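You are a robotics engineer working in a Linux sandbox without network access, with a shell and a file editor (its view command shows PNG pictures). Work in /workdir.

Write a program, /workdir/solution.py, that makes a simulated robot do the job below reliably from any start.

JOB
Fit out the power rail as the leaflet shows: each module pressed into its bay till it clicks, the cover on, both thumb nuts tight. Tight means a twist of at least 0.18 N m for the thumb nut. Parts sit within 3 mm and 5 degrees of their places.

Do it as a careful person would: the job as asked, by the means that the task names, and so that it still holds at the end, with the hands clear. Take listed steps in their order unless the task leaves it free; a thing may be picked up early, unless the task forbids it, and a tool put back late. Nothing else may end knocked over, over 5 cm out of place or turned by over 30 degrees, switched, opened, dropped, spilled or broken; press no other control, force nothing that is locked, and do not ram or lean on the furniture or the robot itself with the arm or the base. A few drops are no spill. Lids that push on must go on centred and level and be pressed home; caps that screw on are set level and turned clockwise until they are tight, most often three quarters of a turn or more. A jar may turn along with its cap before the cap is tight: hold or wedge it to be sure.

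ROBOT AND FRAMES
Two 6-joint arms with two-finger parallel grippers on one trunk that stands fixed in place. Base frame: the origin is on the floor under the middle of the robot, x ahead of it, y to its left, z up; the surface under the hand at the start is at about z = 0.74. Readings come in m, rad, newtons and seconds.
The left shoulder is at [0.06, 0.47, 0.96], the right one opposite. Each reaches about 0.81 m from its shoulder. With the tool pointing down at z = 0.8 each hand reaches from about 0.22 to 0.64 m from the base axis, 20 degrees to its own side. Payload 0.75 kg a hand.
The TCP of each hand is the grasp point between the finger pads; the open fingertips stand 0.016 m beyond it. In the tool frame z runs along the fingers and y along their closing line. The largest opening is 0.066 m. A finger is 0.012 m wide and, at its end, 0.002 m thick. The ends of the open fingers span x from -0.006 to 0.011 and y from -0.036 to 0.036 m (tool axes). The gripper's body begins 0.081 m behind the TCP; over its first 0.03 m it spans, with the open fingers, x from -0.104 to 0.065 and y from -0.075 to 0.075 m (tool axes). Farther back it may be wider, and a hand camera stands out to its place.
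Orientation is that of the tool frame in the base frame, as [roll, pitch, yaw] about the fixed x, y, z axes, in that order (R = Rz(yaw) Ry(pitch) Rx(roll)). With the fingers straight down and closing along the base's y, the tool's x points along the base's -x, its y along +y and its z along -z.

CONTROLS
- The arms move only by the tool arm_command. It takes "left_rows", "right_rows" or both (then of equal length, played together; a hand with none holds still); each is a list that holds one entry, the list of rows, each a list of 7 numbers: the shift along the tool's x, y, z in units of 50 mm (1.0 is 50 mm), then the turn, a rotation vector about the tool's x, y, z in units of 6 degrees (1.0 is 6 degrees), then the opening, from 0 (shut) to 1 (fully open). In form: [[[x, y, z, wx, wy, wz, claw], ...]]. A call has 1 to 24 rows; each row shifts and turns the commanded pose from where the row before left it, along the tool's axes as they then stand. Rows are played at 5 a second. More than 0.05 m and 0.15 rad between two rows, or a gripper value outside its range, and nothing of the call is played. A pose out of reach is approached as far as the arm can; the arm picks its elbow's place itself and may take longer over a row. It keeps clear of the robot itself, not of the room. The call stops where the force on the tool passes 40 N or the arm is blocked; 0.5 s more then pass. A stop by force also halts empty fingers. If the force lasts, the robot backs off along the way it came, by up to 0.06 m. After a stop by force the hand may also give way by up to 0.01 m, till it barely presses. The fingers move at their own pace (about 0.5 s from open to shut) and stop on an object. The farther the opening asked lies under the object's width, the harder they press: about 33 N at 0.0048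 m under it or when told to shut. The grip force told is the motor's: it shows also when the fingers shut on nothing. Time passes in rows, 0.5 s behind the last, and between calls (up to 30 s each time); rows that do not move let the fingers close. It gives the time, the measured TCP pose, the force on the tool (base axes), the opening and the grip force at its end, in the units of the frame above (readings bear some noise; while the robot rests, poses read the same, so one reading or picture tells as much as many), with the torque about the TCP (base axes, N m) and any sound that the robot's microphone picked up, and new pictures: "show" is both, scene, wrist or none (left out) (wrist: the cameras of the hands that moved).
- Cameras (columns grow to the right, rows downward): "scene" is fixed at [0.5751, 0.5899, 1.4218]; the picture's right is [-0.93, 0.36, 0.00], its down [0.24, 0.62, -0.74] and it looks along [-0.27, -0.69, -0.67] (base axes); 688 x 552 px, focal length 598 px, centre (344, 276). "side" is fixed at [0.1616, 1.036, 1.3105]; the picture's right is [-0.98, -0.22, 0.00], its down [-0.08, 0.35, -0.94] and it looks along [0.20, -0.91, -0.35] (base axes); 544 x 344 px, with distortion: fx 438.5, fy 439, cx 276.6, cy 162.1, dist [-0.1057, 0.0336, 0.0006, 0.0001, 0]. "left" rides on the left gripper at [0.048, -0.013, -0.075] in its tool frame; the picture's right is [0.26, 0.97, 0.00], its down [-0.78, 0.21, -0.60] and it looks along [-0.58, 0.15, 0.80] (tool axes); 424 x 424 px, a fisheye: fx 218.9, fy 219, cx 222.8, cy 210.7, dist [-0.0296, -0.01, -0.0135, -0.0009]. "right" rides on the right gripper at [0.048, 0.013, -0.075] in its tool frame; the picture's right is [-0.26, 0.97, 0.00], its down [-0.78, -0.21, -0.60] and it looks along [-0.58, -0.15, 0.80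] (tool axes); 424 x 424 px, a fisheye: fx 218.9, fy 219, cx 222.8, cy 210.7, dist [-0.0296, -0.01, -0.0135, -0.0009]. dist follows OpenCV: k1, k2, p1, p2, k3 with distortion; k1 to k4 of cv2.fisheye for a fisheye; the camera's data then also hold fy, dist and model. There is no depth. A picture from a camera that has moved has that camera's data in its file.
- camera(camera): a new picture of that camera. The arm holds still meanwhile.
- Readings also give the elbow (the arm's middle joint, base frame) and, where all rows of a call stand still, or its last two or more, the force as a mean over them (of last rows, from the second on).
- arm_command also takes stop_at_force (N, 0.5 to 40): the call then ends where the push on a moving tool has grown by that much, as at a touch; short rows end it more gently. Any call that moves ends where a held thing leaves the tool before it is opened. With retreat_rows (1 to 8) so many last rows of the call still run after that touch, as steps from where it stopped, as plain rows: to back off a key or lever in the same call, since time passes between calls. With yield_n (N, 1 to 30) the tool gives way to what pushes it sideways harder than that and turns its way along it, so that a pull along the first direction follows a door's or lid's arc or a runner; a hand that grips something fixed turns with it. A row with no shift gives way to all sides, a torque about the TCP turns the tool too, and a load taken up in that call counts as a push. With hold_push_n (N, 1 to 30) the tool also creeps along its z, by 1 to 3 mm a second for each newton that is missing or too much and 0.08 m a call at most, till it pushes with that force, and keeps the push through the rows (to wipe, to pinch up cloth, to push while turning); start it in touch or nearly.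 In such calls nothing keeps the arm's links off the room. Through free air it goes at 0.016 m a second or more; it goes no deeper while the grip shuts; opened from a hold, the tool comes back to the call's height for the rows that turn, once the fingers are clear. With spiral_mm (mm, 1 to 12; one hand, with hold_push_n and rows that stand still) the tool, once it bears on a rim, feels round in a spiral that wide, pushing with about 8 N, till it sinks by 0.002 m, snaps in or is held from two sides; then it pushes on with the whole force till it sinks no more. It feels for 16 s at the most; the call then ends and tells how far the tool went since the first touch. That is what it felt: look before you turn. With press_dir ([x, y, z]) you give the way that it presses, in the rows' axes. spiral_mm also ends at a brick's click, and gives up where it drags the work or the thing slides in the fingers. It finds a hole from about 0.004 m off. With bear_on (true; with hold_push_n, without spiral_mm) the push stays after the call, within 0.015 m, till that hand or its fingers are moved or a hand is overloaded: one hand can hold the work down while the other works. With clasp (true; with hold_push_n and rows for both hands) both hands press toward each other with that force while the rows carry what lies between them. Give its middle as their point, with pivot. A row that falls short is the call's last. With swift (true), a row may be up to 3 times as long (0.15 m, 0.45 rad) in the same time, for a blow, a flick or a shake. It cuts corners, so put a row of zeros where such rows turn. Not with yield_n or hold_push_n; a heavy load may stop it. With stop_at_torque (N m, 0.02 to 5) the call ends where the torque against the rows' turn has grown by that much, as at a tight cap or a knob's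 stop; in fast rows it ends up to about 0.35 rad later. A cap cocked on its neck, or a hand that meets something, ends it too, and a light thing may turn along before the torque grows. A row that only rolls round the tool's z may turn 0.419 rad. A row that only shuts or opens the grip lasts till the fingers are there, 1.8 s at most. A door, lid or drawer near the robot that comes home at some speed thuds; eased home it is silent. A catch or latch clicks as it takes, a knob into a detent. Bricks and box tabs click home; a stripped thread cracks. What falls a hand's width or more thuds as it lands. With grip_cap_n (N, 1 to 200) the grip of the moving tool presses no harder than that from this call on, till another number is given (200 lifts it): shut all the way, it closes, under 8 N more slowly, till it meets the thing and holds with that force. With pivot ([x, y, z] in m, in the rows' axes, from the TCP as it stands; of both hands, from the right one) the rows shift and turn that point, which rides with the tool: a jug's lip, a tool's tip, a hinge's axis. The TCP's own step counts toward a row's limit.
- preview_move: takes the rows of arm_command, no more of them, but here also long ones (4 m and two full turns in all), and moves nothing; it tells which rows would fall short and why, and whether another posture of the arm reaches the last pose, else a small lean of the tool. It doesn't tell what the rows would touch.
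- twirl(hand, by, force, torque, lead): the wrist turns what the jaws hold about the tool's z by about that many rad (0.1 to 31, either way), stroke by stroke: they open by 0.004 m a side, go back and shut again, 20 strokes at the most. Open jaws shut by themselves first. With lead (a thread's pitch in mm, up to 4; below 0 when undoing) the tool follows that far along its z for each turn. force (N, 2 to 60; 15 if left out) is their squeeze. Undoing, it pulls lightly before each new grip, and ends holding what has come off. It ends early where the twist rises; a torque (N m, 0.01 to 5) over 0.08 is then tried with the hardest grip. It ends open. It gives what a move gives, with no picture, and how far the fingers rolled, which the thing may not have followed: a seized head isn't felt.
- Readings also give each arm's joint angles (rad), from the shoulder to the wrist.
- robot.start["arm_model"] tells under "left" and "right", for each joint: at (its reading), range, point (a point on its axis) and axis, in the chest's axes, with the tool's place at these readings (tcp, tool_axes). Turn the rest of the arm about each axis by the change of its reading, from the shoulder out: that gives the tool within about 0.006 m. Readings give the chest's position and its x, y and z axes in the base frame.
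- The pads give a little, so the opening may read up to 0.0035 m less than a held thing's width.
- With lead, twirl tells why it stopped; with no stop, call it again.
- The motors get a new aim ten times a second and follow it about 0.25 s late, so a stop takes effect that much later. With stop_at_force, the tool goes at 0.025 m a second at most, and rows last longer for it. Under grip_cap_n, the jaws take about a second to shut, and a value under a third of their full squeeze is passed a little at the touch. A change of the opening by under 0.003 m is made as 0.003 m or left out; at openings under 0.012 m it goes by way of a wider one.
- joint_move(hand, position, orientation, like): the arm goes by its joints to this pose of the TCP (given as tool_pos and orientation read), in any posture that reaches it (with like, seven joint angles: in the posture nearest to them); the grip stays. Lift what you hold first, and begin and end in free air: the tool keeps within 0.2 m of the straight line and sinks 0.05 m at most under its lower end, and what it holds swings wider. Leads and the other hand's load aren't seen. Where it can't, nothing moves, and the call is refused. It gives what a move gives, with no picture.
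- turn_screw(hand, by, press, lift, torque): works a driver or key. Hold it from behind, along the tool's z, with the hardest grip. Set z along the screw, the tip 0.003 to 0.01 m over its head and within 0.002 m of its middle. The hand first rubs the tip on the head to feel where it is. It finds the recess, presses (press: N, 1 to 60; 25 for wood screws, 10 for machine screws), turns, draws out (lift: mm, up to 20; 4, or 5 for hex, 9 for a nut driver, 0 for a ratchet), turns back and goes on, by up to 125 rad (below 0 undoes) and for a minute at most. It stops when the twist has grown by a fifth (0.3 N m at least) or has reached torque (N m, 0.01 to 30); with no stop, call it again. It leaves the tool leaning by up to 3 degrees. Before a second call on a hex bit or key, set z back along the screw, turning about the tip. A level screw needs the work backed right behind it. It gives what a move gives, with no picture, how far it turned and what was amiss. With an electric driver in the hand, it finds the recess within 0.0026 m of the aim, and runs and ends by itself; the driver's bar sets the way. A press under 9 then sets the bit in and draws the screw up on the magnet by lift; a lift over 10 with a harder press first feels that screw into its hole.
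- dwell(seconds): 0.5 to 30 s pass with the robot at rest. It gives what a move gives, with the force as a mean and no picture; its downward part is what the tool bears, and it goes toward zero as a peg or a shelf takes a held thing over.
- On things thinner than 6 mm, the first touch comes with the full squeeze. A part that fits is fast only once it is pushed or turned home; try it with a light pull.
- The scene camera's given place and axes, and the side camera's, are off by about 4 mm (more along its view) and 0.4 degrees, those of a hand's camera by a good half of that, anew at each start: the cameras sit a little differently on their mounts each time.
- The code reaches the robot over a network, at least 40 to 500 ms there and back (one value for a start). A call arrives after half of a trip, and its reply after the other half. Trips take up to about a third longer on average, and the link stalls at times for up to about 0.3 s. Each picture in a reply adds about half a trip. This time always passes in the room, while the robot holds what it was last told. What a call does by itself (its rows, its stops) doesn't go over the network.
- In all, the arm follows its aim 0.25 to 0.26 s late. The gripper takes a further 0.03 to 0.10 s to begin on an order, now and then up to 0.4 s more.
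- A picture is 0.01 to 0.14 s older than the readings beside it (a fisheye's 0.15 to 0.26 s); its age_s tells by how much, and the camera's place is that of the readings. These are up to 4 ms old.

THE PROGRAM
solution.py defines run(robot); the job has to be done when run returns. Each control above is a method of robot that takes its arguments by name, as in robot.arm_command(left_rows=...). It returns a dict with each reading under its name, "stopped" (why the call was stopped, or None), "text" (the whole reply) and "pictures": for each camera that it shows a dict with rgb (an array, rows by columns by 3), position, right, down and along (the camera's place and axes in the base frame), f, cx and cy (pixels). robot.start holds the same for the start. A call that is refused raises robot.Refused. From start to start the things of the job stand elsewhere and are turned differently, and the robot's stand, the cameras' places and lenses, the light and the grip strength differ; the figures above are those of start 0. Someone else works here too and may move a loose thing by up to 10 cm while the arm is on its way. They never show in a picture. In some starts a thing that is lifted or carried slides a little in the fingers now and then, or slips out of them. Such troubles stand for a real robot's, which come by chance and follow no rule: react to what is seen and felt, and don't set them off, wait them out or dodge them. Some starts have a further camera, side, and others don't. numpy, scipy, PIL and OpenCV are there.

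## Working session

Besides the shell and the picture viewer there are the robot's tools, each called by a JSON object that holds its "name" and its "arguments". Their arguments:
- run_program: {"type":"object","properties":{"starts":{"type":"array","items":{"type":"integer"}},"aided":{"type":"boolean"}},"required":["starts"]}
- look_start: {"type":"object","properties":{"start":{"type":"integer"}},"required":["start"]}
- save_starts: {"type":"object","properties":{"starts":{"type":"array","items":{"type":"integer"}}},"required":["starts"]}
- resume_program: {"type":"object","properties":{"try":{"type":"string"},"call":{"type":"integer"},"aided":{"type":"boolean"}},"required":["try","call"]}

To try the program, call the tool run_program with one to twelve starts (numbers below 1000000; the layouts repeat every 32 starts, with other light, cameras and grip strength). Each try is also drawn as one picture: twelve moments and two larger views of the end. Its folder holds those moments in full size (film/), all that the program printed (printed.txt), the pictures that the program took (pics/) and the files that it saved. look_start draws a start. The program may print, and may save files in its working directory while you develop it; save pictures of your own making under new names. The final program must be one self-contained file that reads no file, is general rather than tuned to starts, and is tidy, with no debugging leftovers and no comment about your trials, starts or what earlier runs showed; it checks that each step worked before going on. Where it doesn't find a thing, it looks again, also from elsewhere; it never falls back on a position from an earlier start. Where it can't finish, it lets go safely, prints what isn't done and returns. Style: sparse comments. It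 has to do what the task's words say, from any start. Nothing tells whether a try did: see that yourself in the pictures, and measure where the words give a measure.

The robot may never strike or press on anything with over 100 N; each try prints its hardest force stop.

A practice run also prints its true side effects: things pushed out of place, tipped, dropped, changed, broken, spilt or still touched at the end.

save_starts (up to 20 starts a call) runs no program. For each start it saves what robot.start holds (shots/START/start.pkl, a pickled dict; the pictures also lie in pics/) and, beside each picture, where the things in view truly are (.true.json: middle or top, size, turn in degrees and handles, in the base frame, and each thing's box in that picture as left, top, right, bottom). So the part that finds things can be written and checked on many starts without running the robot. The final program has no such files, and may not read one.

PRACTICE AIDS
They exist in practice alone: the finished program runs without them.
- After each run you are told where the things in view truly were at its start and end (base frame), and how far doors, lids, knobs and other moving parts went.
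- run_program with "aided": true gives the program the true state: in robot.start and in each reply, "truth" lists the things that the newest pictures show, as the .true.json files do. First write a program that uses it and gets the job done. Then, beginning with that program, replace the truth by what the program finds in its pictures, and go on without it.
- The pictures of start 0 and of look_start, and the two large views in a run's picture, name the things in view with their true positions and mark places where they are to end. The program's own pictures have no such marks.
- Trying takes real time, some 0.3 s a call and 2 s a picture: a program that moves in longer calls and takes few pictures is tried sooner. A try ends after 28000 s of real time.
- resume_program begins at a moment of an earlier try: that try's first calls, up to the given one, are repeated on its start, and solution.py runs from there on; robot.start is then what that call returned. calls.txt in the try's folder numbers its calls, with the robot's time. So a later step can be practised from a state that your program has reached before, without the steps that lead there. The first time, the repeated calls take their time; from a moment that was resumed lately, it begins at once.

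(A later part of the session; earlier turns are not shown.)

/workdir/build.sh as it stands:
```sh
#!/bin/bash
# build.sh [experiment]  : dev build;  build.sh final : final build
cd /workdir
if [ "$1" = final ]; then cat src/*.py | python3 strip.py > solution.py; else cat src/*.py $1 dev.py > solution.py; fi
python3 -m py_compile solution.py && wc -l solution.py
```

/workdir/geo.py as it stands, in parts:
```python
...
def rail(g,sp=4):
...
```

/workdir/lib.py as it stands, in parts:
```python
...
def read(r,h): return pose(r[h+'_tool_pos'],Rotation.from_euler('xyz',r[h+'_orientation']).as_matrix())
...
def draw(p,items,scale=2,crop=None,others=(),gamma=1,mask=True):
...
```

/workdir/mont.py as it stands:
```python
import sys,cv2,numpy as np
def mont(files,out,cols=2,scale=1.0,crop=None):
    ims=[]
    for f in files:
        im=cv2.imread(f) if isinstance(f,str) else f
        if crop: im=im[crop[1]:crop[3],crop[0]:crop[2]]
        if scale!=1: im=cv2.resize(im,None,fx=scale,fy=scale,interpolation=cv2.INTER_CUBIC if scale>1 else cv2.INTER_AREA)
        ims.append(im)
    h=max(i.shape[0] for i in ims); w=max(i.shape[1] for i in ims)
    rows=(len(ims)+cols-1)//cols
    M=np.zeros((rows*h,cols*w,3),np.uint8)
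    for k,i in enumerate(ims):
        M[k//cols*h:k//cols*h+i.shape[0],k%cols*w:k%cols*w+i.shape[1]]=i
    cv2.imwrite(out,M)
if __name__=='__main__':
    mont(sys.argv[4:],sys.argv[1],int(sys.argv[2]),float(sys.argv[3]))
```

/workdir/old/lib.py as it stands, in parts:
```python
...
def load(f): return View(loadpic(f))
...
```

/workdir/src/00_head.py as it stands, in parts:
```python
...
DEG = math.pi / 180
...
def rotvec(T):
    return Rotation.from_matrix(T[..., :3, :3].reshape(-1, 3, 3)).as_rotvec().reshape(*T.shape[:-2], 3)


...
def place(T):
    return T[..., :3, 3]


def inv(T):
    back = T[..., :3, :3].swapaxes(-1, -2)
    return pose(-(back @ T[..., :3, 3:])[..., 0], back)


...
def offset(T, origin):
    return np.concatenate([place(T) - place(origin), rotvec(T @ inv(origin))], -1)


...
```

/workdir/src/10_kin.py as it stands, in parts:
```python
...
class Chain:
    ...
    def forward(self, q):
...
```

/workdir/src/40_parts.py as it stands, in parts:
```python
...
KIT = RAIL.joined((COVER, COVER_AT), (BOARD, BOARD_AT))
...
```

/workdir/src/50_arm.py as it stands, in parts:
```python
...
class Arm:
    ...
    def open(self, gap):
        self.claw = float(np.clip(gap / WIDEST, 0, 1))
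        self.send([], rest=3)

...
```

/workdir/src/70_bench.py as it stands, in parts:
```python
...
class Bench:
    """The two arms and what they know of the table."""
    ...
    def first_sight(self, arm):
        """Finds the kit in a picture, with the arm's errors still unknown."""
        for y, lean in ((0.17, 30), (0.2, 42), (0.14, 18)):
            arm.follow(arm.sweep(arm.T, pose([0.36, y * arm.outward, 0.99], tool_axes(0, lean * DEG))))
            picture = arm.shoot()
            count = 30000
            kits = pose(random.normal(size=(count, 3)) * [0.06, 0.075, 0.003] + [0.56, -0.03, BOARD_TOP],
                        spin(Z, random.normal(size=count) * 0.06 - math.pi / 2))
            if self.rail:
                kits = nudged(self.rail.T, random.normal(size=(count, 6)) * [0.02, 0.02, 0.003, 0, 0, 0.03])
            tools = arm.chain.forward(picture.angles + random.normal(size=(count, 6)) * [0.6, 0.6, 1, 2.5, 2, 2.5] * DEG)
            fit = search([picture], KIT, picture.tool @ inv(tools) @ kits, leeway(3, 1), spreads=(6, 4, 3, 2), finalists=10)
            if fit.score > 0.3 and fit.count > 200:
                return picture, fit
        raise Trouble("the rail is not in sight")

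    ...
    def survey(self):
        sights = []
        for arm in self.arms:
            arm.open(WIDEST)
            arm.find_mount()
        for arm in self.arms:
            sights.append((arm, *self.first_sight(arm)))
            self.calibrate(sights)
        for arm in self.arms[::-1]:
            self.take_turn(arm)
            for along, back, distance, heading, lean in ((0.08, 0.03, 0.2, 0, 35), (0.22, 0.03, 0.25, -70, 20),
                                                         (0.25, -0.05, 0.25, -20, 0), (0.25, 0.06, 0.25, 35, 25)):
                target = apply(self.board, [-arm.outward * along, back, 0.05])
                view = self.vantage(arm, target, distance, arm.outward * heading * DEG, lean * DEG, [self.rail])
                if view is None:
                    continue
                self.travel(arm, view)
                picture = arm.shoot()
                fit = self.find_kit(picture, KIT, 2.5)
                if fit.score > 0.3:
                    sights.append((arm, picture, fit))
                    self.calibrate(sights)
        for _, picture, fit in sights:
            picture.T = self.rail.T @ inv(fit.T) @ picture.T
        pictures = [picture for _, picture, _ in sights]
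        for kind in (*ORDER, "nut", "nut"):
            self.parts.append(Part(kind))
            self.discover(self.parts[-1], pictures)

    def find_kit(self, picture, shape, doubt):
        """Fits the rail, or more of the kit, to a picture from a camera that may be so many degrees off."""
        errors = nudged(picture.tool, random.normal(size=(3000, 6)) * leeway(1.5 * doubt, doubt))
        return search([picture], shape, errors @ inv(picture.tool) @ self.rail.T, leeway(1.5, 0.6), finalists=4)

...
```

{"name": "run_program", "arguments": {"starts": [0,4,7]}}

```text
start 0: the program ran to its end; ended at 82 s after 26 calls; force stops 0; side effects: none; picture: runs/006_start0/film.png
truly, at the start (base frame, m): rail cover middle [0.435, -0.085, 0.766], turned -90.0 degrees; red switch module middle [0.394, -0.376, 0.773], turned -47.0 degrees; white mains module middle [0.377, 0.174, 0.77], turned 146.0 degrees; white mains module middle [0.583, -0.375, 0.773], turned -79.0 degrees; blue charging module middle [0.418, 0.098, 0.773], turned 93.0 degrees; thumb nut middle [0.553, 0.219, 0.758], turned -28.0 degrees; thumb nut middle [0.488, -0.409, 0.753], turned -177.0 degrees; power rail board middle [0.493, -0.085, 0.751], turned -90.0 degrees; power rail middle [0.553, -0.085, 0.781], turned -90.0 degrees
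truly, at the end (base frame, m): rail cover middle [0.435, -0.085, 0.766], turned -90.0 degrees; red switch module middle [0.394, -0.376, 0.773], turned -47.0 degrees; white mains module middle [0.377, 0.174, 0.77], turned 146.0 degrees; white mains module middle [0.583, -0.375, 0.773], turned -79.0 degrees; blue charging module middle [0.418, 0.098, 0.773], turned 93.0 degrees; thumb nut middle [0.553, 0.219, 0.758], turned -28.0 degrees; thumb nut middle [0.488, -0.409, 0.753], turned -177.0 degrees; filler cap middle [0.408, -0.492, 0.748], turned 90.0 degrees; purple cutting middle [0.394, -0.572, 0.794], turned 170.0 degrees; gauge cap middle [0.483, -0.492, 0.766], turned 90.0 degrees; green cutting middle [0.46, -0.572, 0.794], turned 90.0 degrees; power rail middle [0.553, -0.085, 0.781], turned -90.0 degrees; power rail board middle [0.493, -0.085, 0.751], turned -90.0 degrees; power rail leaflet middle [0.722, -0.062, 0.873], turned -93.0 degrees; purple cutting middle [0.526, -0.572, 0.794], turned -110.0 degrees; cutting block middle [0.493, -0.572, 0.75], turned -90.0 degrees
True /workdir/runs/006_start0
sight left 0.72 892 
sight right 0.78 1013 [-24.79 -36.21 -16.7   -1.81   2.52  -2.57]
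sight right 0.83 722 [ 1.44 -1.67  0.03  0.27  0.05 -0.1 ]
sight right 0.74 704 [ 2.19 -4.95 -1.78 -0.32 -0.13 -0.44]
sight right 0.65 452 [-1.87 -0.47  0.33 -0.01  0.33  0.1 ]
sight right 0.39 140 [18.38  1.04  9.08  0.63 -0.08 -3.39]
sight left 0.75 669 [-3.09 -2.17 -1.36 -0.54 -0.09 -0.07]
sight left 0.72 551 [-4.35  3.11 -2.27  0.13  0.5  -0.92]
sight left 0.66 470 [-1.58  0.78  0.76 -0.32  0.44 -0.25]
sight left 0.75 157 [ 0.02  0.02  1.9  -0.59 -0.15 -0.16]
Traceback (most recent call last):
  File "solution.py", line 1034, in run
    try: _run(REC)
         ~~~~^^^^^
  File "solution.py", line 1004, in run
    b.survey()
    ~~~~~~~~^^
  File "solution.py", line 973, in survey
    self.discover(self.parts[-1], pictures)
    ~~~~~~~~~~~~~^^^^^^^^^^^^^^^^^^^^^^^^^^
  File "solution.py", line 986, in discover
    near = sorted((p for p in pictures if p.shows(centre)), key=lambda p: norm(place(p.T) - centre))[:3]
           ~~~~~~^^^^^^^^^^^^^^^^^^^^^^^^^^^^^^^^^^^^^^^^^^^^^^^^^^^^^^^^^^^^^^^^^^^^^^^^^^^^^^^^^^^
  File "solution.py", line 986, in <genexpr>
    near = sorted((p for p in pictures if p.shows(centre)), key=lambda p: norm(place(p.T) - centre))[:3]
                                          ~~~~~~~^^^^^^^^
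  File "solution.py", line 196, in shows
    return (sample(self.mask, self.pixels(own)) > 250) & (own[..., 2] > 0.47 * norm(own))
            ~~~~~~^^^^^^^^^^^^^^^^^^^^^^^^^^^^^
  File "solution.py", line 160, in sample
    return values.reshape(-1, *image.shape[2:])[:len(flat)].reshape(*pixels.shape[:-1], *image.shape[2:])
           ~~~~~~~~~~~~~~~~~~~~~~~~~~~~~~~~~~~~~~~~~~~~~~~~~~~~~~~~^^^^^^^^^^^^^^^^^^^^^^^^^^^^^^^^^^^^^^
TypeError: reshape() takes exactly 1 argument (0 given)
calls 26 pictures 12 real 119 in calls 65 clock 81.8

start 4: the program ran to its end; ended at 83 s after 26 calls; force stops 0; side effects: none; picture: runs/006_start4/film.png
truly, at the start (base frame, m): rail cover middle [0.485, 0.015, 0.766], turned -90.0 degrees; red switch module middle [0.633, -0.204, 0.773], turned -12.0 degrees; white mains module middle [0.502, 0.24, 0.773], turned 7.0 degrees; white mains module middle [0.421, -0.252, 0.769], turned 162.0 degrees; blue charging module middle [0.416, 0.294, 0.769], turned 127.0 degrees; thumb nut middle [0.586, 0.339, 0.748], turned 163.0 degrees; thumb nut middle [0.506, -0.317, 0.753], turned 6.0 degrees; power rail board middle [0.543, 0.015, 0.751], turned -90.0 degrees; power rail middle [0.603, 0.015, 0.781], turned -90.0 degrees; filler cap middle [0.458, -0.392, 0.748], turned 90.0 degrees; gauge cap middle [0.533, -0.392, 0.766], turned 90.0 degrees; purple cutting middle [0.444, -0.472, 0.794], turned 170.0 degrees
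truly, at the end (base frame, m): rail cover middle [0.485, 0.015, 0.766], turned -90.0 degrees; red switch module middle [0.633, -0.204, 0.773], turned -12.0 degrees; white mains module middle [0.502, 0.24, 0.773], turned 7.0 degrees; white mains module middle [0.421, -0.252, 0.769], turned 162.0 degrees; blue charging module middle [0.416, 0.294, 0.769], turned 127.0 degrees; thumb nut middle [0.586, 0.339, 0.748], turned 163.0 degrees; thumb nut middle [0.506, -0.317, 0.753], turned 6.0 degrees; purple cutting middle [0.444, -0.472, 0.794], turned 170.0 degrees; filler cap middle [0.458, -0.392, 0.748], turned 90.0 degrees; green cutting middle [0.51, -0.472, 0.794], turned 90.0 degrees; power rail middle [0.603, 0.015, 0.781], turned -90.0 degrees; gauge cap middle [0.533, -0.392, 0.766], turned 90.0 degrees; power rail board middle [0.543, 0.015, 0.751], turned -90.0 degrees; power rail leaflet middle [0.818, 0.097, 0.873], turned -92.0 degrees; purple cutting middle [0.576, -0.472, 0.794], turned -110.0 degrees; cutting block middle [0.543, -0.472, 0.75], turned -90.0 degrees
True /workdir/runs/006_start4
sight left 0.74 983 
sight right 0.77 935 [ 0.41 10.43  7.7   2.63  0.18 -1.54]
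sight right 0.82 707 [-3.01  4.39 -0.8   0.1   0.1  -0.04]
sight right 0.71 653 [ 0.23 -1.45 -3.21 -0.39  0.28 -0.17]
sight right 0.69 462 [-1.09  0.16  0.29  0.06  0.36  0.18]
sight right 0.75 139 [ 0.01  0.35 -0.51 -0.06 -0.03  0.02]
sight left 0.78 731 [ 1.48  3.96 -0.2  -0.15 -0.1  -0.23]
sight left 0.69 557 [-4.55  0.35 -2.4   0.23  0.63 -0.55]
sight left 0.73 469 [-1.04 -0.06  0.62 -0.12  0.1  -0.04]
sight left 0.74 170 [ 0.1   0.78  0.06 -0.17 -0.18 -0.1 ]
Traceback (most recent call last):
  File "solution.py", line 1034, in run
    try: _run(REC)
         ~~~~^^^^^
  File "solution.py", line 1004, in run
    b.survey()
    ~~~~~~~~^^
  File "solution.py", line 973, in survey
    self.discover(self.parts[-1], pictures)
    ~~~~~~~~~~~~~^^^^^^^^^^^^^^^^^^^^^^^^^^
  File "solution.py", line 986, in discover
    near = sorted((p for p in pictures if p.shows(centre)), key=lambda p: norm(place(p.T) - centre))[:3]
           ~~~~~~^^^^^^^^^^^^^^^^^^^^^^^^^^^^^^^^^^^^^^^^^^^^^^^^^^^^^^^^^^^^^^^^^^^^^^^^^^^^^^^^^^^
  File "solution.py", line 986, in <genexpr>
    near = sorted((p for p in pictures if p.shows(centre)), key=lambda p: norm(place(p.T) - centre))[:3]
                                          ~~~~~~~^^^^^^^^
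  File "solution.py", line 196, in shows
    return (sample(self.mask, self.pixels(own)) > 250) & (own[..., 2] > 0.47 * norm(own))
            ~~~~~~^^^^^^^^^^^^^^^^^^^^^^^^^^^^^
  File "solution.py", line 160, in sample
    return values.reshape(-1, *image.shape[2:])[:len(flat)].reshape(*pixels.shape[:-1], *image.shape[2:])
           ~~~~~~~~~~~~~~~~~~~~~~~~~~~~~~~~~~~~~~~~~~~~~~~~~~~~~~~~^^^^^^^^^^^^^^^^^^^^^^^^^^^^^^^^^^^^^^
TypeError: reshape() takes exactly 1 argument (0 given)
calls 26 pictures 12 real 116 in calls 64 clock 82.7

start 7: the program ran to its end; ended at 89 s after 26 calls; force stops 0; side effects: none; picture: runs/006_start7/film.png
truly, at the start (base frame, m): rail cover middle [0.435, -0.135, 0.766], turned -90.0 degrees; red switch module middle [0.446, -0.38, 0.773], turned -1.0 degrees; white mains module middle [0.398, 0.169, 0.773], turned 35.0 degrees; white mains module middle [0.499, -0.462, 0.769], turned -48.0 degrees; blue charging module middle [0.456, 0.074, 0.773], turned 46.0 degrees; thumb nut middle [0.612, -0.197, 0.748], turned -99.0 degrees; thumb nut middle [0.506, -0.355, 0.758], turned -102.0 degrees; power rail board middle [0.493, -0.135, 0.751], turned -90.0 degrees; power rail middle [0.553, -0.135, 0.781], turned -90.0 degrees
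truly, at the end (base frame, m): rail cover middle [0.435, -0.135, 0.766], turned -90.0 degrees; red switch module middle [0.446, -0.38, 0.773], turned -1.0 degrees; white mains module middle [0.398, 0.169, 0.773], turned 35.0 degrees; white mains module middle [0.499, -0.462, 0.769], turned -48.0 degrees; blue charging module middle [0.456, 0.074, 0.773], turned 46.0 degrees; thumb nut middle [0.612, -0.197, 0.748], turned -99.0 degrees; thumb nut middle [0.506, -0.355, 0.758], turned -102.0 degrees; filler cap middle [0.408, -0.542, 0.748], turned 90.0 degrees; purple cutting middle [0.394, -0.622, 0.794], turned 170.0 degrees; gauge cap middle [0.483, -0.542, 0.766], turned 90.0 degrees; power rail middle [0.553, -0.135, 0.781], turned -90.0 degrees; green cutting middle [0.46, -0.622, 0.794], turned 90.0 degrees; power rail board middle [0.493, -0.135, 0.751], turned -90.0 degrees; purple cutting middle [0.526, -0.622, 0.794], turned -110.0 degrees; power rail leaflet middle [0.767, -0.1, 0.873], turned -85.0 degrees; cutting block middle [0.493, -0.622, 0.75], turned -90.0 degrees
True /workdir/runs/006_start7
sight left 0.64 671 
sight right 0.78 1022 [ 13.37 -10.35  -0.42  -1.8   -0.12  -0.9 ]
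sight right 0.84 702 [-0.5   1.46  0.57 -0.2   0.07  0.07]
sight right 0.72 647 [ 0.08 -2.49 -3.51 -0.68  0.18 -0.03]
sight right 0.65 481 [-2.11  0.28  0.72  0.01  0.08  0.16]
sight right 0.77 130 [-1.35 -0.05 -0.05 -0.13  0.18 -0.11]
sight left 0.73 701 [ 3.25  0.72  1.77 -0.27  0.01 -0.35]
sight left 0.63 697 [ 0.93  1.01 -0.57  0.28  0.36  0.19]
sight left 0.66 477 [-0.66 -0.8   1.71 -0.31 -0.14 -0.03]
sight left 0.68 205 [-0.12  0.14  1.46 -0.32 -0.51 -0.16]
Traceback (most recent call last):
  File "solution.py", line 1034, in run
    try: _run(REC)
         ~~~~^^^^^
  File "solution.py", line 1004, in run
    b.survey()
    ~~~~~~~~^^
  File "solution.py", line 973, in survey
    self.discover(self.parts[-1], pictures)
    ~~~~~~~~~~~~~^^^^^^^^^^^^^^^^^^^^^^^^^^
  File "solution.py", line 986, in discover
    near = sorted((p for p in pictures if p.shows(centre)), key=lambda p: norm(place(p.T) - centre))[:3]
           ~~~~~~^^^^^^^^^^^^^^^^^^^^^^^^^^^^^^^^^^^^^^^^^^^^^^^^^^^^^^^^^^^^^^^^^^^^^^^^^^^^^^^^^^^
  File "solution.py", line 986, in <genexpr>
    near = sorted((p for p in pictures if p.shows(centre)), key=lambda p: norm(place(p.T) - centre))[:3]
                                          ~~~~~~~^^^^^^^^
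  File "solution.py", line 196, in shows
    return (sample(self.mask, self.pixels(own)) > 250) & (own[..., 2] > 0.47 * norm(own))
            ~~~~~~^^^^^^^^^^^^^^^^^^^^^^^^^^^^^
  File "solution.py", line 160, in sample
    return values.reshape(-1, *image.shape[2:])[:len(flat)].reshape(*pixels.shape[:-1], *image.shape[2:])
           ~~~~~~~~~~~~~~~~~~~~~~~~~~~~~~~~~~~~~~~~~~~~~~~~~~~~~~~~^^^^^^^^^^^^^^^^^^^^^^^^^^^^^^^^^^^^^^
TypeError: reshape() takes exactly 1 argument (0 given)
calls 26 pictures 12 real 129 in calls 72 clock 88.4
```

```bash
cd /workdir && sed -i 's/\.reshape(\*pixels.shape\[:-1\], \*image.shape\[2:\])/.reshape(pixels.shape[:-1] + image.shape[2:])/' src/20_cam.py && cat >> lib.py <<'E'
class End(BaseException): pass
class Replay:
    class Refused(Exception): pass
    def __init__(s,run,verbose=False):
        s.log=pickle.load(open(f'/workdir/runs/{run}/log.pkl','rb')); s.i=0; s.start=s.fat(s.log[0][2])
    @staticmethod
    def fat(r):
        r=dict(r); r['pictures']={k:{**p,'rgb':cv2.imdecode(p['rgb'],1)} for k,p in r['pictures'].items()}; return r
    def __getattr__(s,name):
        if name.startswith('__'): raise AttributeError(name)
        def call(**kw):
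            if name=='camera':
                while s.i+1<len(s.log) and s.log[s.i+1][0]!='camera': s.i+=1
            if s.i+1>=len(s.log): raise End()
            if s.log[s.i+1][0]!=name: return s.fat([e for e in s.log[:s.i+1] if e[0]!='camera'][-1][2])
            s.i+=1; return s.fat(s.log[s.i][2])
        return call
def truth(start):
    th={}
    for f in glob.glob(f'/workdir/shots/{start%32}/pics/*.true.json'):
        for t in json.load(open(f))['things']: th[(t['name'],tuple(t['centre']))]=t
    return list(th.values())
E
grep -ho '"name": "power rail leaflet"[^}]*' shots/*/pics/*.true.json | sort -u | cut -c30-140 | head -8; grep -ho '"name": "[a-z ]*cutting[a-z ]*"[^}]*' shots/4/pics/*.true.json | head -3
cat > t.py <<'E'
from lib import *
for run in sys.argv[1:]:
    t=time.time(); b=Bench(Replay(run)); 
    disc=Bench.discover
    def d(self,part,pics,**k):
        self.pics=pics; return disc(self,part,pics,**k)
    Bench.discover=d
    b.survey(); Bench.discover=disc
    print(place(b.rail.T) * 1e3, rotvec(b.rail.T) / DEG, [a.errors / DEG for a in b.arms], time.time()-t)
    for x in truth(int(run.split('start')[1])):
        if 'module' in x['name'] or 'nut' in x['name']: print('   ',x['name'],x['centre'],x['tilt'],x['yaw'])
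    pickle.dump((b.pics,b.rail.T,[(p.kind,p.T) for p in b.parts]),open(f'v/{run}.pkl','wb')) if 0 else None
    mont([draw(p,[(KIT,b.rail.T)]+[(q.shape,q.T) for q in b.parts if q.T is not None],1,mask=False) for p in b.pics],'v/a.png',4)
E
python3 t.py 006_start0
```

```text
 "centre": [0.683, -0.036, 0.873], "size": [0.42, 0.193, 0.265], "yaw": -90.0, "tilt": 0, "foot_top_z": [0.74, 
 "centre": [0.683, -0.036, 0.873], "size": [0.42, 0.193, 0.265], "yaw": -90.0, "tilt": 0, "foot_top_z": [0.74, 
 "centre": [0.683, -0.036, 0.873], "size": [0.42, 0.193, 0.265], "yaw": -90.0, "tilt": 0, "foot_top_z": [0.74, 
 "centre": [0.683, -0.036, 0.873], "size": [0.42, 0.193, 0.265], "yaw": -90.0, "tilt": 0, "foot_top_z": [0.74, 
 "centre": [0.685, -0.082, 0.873], "size": [0.42, 0.193, 0.265], "yaw": -87.0, "tilt": 0, "foot_top_z": [0.74, 
 "centre": [0.685, -0.082, 0.873], "size": [0.42, 0.193, 0.265], "yaw": -87.0, "tilt": 0, "foot_top_z": [0.74, 
 "centre": [0.685, -0.082, 0.873], "size": [0.42, 0.193, 0.265], "yaw": -87.0, "tilt": 0, "foot_top_z": [0.74, 
 "centre": [0.685, -0.082, 0.873], "size": [0.42, 0.193, 0.265], "yaw": -87.0, "tilt": 0, "foot_top_z": [0.74, 
"name": "purple cutting", "centre": [0.444, -0.472, 0.794], "size": [0.031, 0.031, 0.099], "yaw": 170.0, "tilt": 0, "foot_top_z": [0.745, 0.844]
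"name": "purple cutting", "centre": [0.444, -0.472, 0.794], "size": [0.031, 0.031, 0.099], "yaw": 170.0, "tilt": 0, "foot_top_z": [0.745, 0.844], "box": [53, 198, 80, 230]
"name": "purple cutting", "centre": [0.444, -0.472, 0.794], "size": [0.031, 0.031, 0.099], "yaw": 170.0, "tilt": 0, "foot_top_z": [0.745, 0.844]
red module candidate [ 0.4  -0.37  0.77] 3 0.56 425 0.97 [ 0.4  -0.38  0.77] 3 134
white module candidate [0.38 0.18 0.77] 3 0.67 372 0.62 [0.38 0.18 0.77] 14 147
white module candidate [0.65 0.14 0.77] 3 0.4 286 0.51 [0.65 0.13 0.77] 152 178
blue module candidate [0.43 0.1  0.77] 3 0.65 315 0.87 [0.42 0.1  0.77] 1 93
thumb nut candidate [0.56 0.22 0.76] 3 0.77 250 0.93 [0.56 0.22 0.76] 1 59
thumb nut candidate [ 0.5  -0.41  0.76] 3 0.4 243 1.01 [ 0.5  -0.41  0.76] 27 -117
[559.41 -81.89 749.14] [ -0.45   0.11 -89.51] [array([-0.87,  0.43, -0.45,  4.03, -0.86,  1.32]), array([ 1.02,  0.39, -0.73, -1.91, -1.77,  1.33])] 59.61562371253967
    red switch module [0.394, -0.376, 0.773] 0 -47.0
    white mains module [0.377, 0.174, 0.77] 16 146.0
    white mains module [0.583, -0.375, 0.773] 0 -79.0
    blue charging module [0.418, 0.098, 0.773] 0 93.0
    thumb nut [0.553, 0.219, 0.758] 0 -28.0
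    thumb nut [0.488, -0.409, 0.753] 90 -177.0
```

View /workdir/v/a.png

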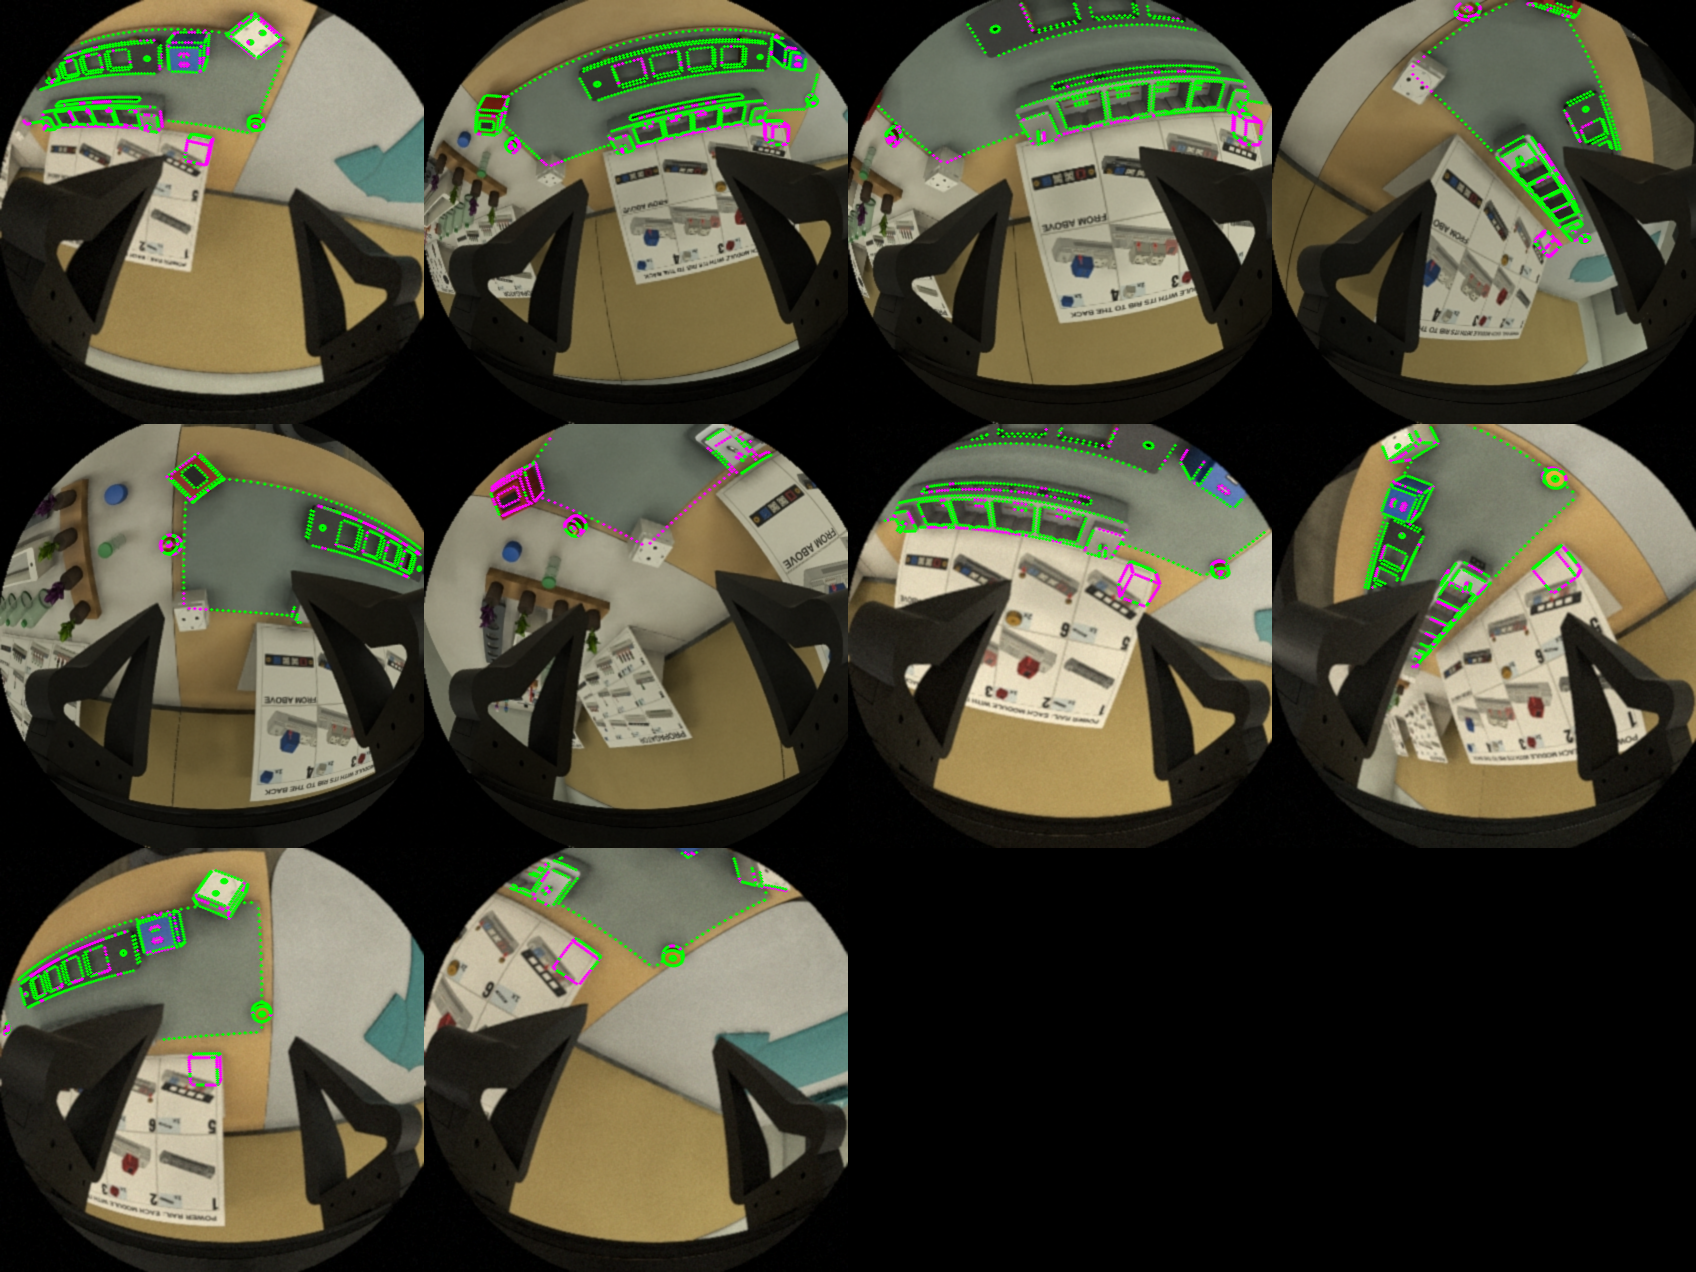

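```bash
cd /workdir && python3 - <<'E'
s=open('src/70_bench.py').read()
s=s.replace('''                fit = self.find_kit(picture, KIT, 2.5)
                if fit.score > 0.3:''','''                fit = self.find_kit(picture, KIT, 2.0 / sum(sight[0] is arm for sight in sights))
                if fit.score > 0.5:''').replace('if fit.score > 0.3 and fit.count > 200','if fit.score > 0.45 and fit.count > 200')
open('src/70_bench.py','w').write(s)
E
cat > t.py <<'E'
from lib import *
import cProfile,pstats
out={}
for run in sys.argv[1:]:
    t=time.time(); b=Bench(Replay(run)); cal=Bench.calibrate
    def c(self,sights): self.sights=sights; self.Ts=[p.T.copy() for _,p,_ in sights]; cal(self,sights)
    Bench.calibrate=c; Bench.discover=lambda *a:None
    pr=cProfile.Profile(); pr.enable(); b.survey(); pr.disable(); Bench.calibrate=cal
    print(place(b.rail.T) * 1e3, rotvec(b.rail.T) / DEG, [a.errors / DEG for a in b.arms], time.time()-t)
    for (a,p,f),T in zip(b.sights,b.Ts):
        print(a.side,round(f.score,2),f.count,offset(p.T@inv(a.mount),a.chain.forward(p.angles+a.errors))*U); p.maps={}
    out[run]=([(a.side,p,f,T) for (a,p,f),T in zip(b.sights,b.Ts)],b.rail.T,{a.side:(a.chain,a.mount) for a in b.arms})
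pickle.dump(out,open('v/survey.pkl','wb'))
pstats.Stats(pr).sort_stats('tottime').print_stats(8)
E
python3 t.py 006_start0 006_start4 006_start7 | cut -c1-170
```

```text
[559.62 -81.64 749.02] [ -0.4    0.11 -89.5 ] [array([-0.85,  0.44, -0.45,  4.04, -0.86,  1.34]), array([ 1.05,  0.46, -0.87, -1.91, -1.67,  1.44])] 46.22869420051575
left 0.72 892 [-0.81  0.28 -0.4   0.06 -0.22 -0.02]
right 0.78 1013 [ 0.77  0.    0.43  0.16  0.05 -0.06]
right 0.83 722 [-0.54 -0.33  0.35 -0.15 -0.05  0.02]
right 0.74 704 [-0.74  1.33  0.09 -0.06 -0.08 -0.09]
right 0.65 452 [-0.58  1.58 -0.24 -0.1  -0.31 -0.15]
right 0.75 131 [-0.   -1.73  0.32  0.18  0.57  0.17]
left 0.75 669 [-0.97 -0.17  0.74  0.45 -0.12  0.06]
left 0.72 551 [-2.43 -2.12  0.52  0.02 -0.38  0.25]
left 0.66 470 [-1.27 -1.71 -0.08  0.19 -0.44  0.14]
left 0.75 157 [-0.01 -2.77  0.66  0.65  0.11  0.21]
[601.63  11.29 748.77] [ -0.23   0.1  -90.38] [array([-0.65, -0.31,  0.61,  1.13, -1.16, -1.83]), array([-0.23, -0.04, -0.01, -0.39,  1.11, -3.15])] 44.38663649559021
left 0.74 983 [-0.06  0.67  0.52  0.12 -0.09 -0.13]
right 0.77 935 [-0.18  0.11 -0.43 -0.04 -0.11  0.03]
right 0.82 707 [-0.3   0.27 -0.28 -0.13 -0.04  0.05]
right 0.71 653 [-0.95 -0.1   0.26  0.09 -0.08 -0.03]
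right 0.69 462 [-1.22  0.53 -0.43 -0.01 -0.31 -0.15]
right 0.75 139 [-0.03 -0.67  0.31  0.05 -0.04  0.05]
left 0.78 731 [-0.75 -0.91 -0.11  0.32  0.03  0.09]
left 0.68 558 [-1.58  0.09  0.12 -0.07 -0.4   0.08]
left 0.73 469 [ 0.25 -0.06 -0.35  0.03 -0.1  -0.02]
left 0.74 170 [ 0.63 -1.22  0.79  0.12  0.28  0.08]
[ 553.3  -129.37  750.28] [ -0.14   0.07 -89.22] [array([ 0.76, -0.29,  0.07,  0.34,  2.33,  1.46]), array([ 0.21, -0.6 ,  0.5 ,  1.33, -1.84, -0.66])] 46.5050950050354
left 0.63 671 [ 1.94  2.55 -0.52 -0.27  0.07 -0.33]
right 0.78 1022 [-0.59  0.43  0.14 -0.17 -0.18  0.1 ]
right 0.84 702 [-0.87 -0.35 -1.07 -0.01 -0.07  0.1 ]
right 0.72 647 [-1.09 -1.61 -1.17  0.47  0.04 -0.07]
right 0.68 449 [-0.27 -0.14 -0.93  0.13 -0.16 -0.12]
right 0.77 130 [ 0.89 -0.53 -0.87  0.01 -0.16  0.12]
left 0.73 701 [-0.08 -0.35  0.19  0.12  0.02  0.01]
left 0.63 696 [-1.48  0.58 -1.01 -0.31 -0.29 -0.02]
left 0.66 477 [ 1.   -0.38 -0.03  0.18  0.13  0.01]
left 0.68 205 [ 1.25 -1.07  0.27  0.28  0.37  0.11]
         3322384 function calls (3322246 primitive calls) in 46.492 seconds

   Ordered by: internal time
   List reduced from 384 to 8 due to restriction <8>

   ncalls  tottime  percall  cumtime  percall filename:lineno(function)
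    83960   26.187    0.000   26.187    0.000 {method 'reduce' of 'numpy.ufunc' objects}
      324    3.968    0.012   29.055    0.090 /workdir/src/30_fit.py:68(hides)
      150    3.477    0.023    6.133    0.041 /workdir/src/20_cam.py:99(edge_map)
     3250    2.466    0.001    2.746    0.001 /workdir/src/20_cam.py:35(pixels)
     4838    1.106    0.000    1.116    0.000 /workdir/src/00_head.py:59(apply)
      506    1.019    0.002    1.019    0.002 {GaussianBlur}
      912    0.986    0.001    0.986    0.001 {distanceTransform}
   104689    0.579    0.000    0.663    0.000 /workdir/src/00_head.py:31(rot)
```

```bash
cd /workdir && ls && wc -l src/*.py lib.py dev.py build.sh exp/*
```

```text
F.pkl
__pycache__
an1.py
an2.py
an3.py
an4.py
an5.py
build.sh
dev.py
dump.py
exp
g.pkl
geo.py
lib.py
mont.py
old
pics
runs
shots
solution.py
src
start0
t.py
v
   99 src/00_head.py
   45 src/10_kin.py
  125 src/20_cam.py
  128 src/30_fit.py
  137 src/40_parts.py
  159 src/50_arm.py
   59 src/60_terrain.py
  242 src/70_bench.py
   76 lib.py
   32 dev.py
    5 build.sh
   25 exp/e1.py
   50 exp/e2.py
   19 exp/r1.py
   36 exp/r2.py
   11 exp/s1.py
 1248 total
```

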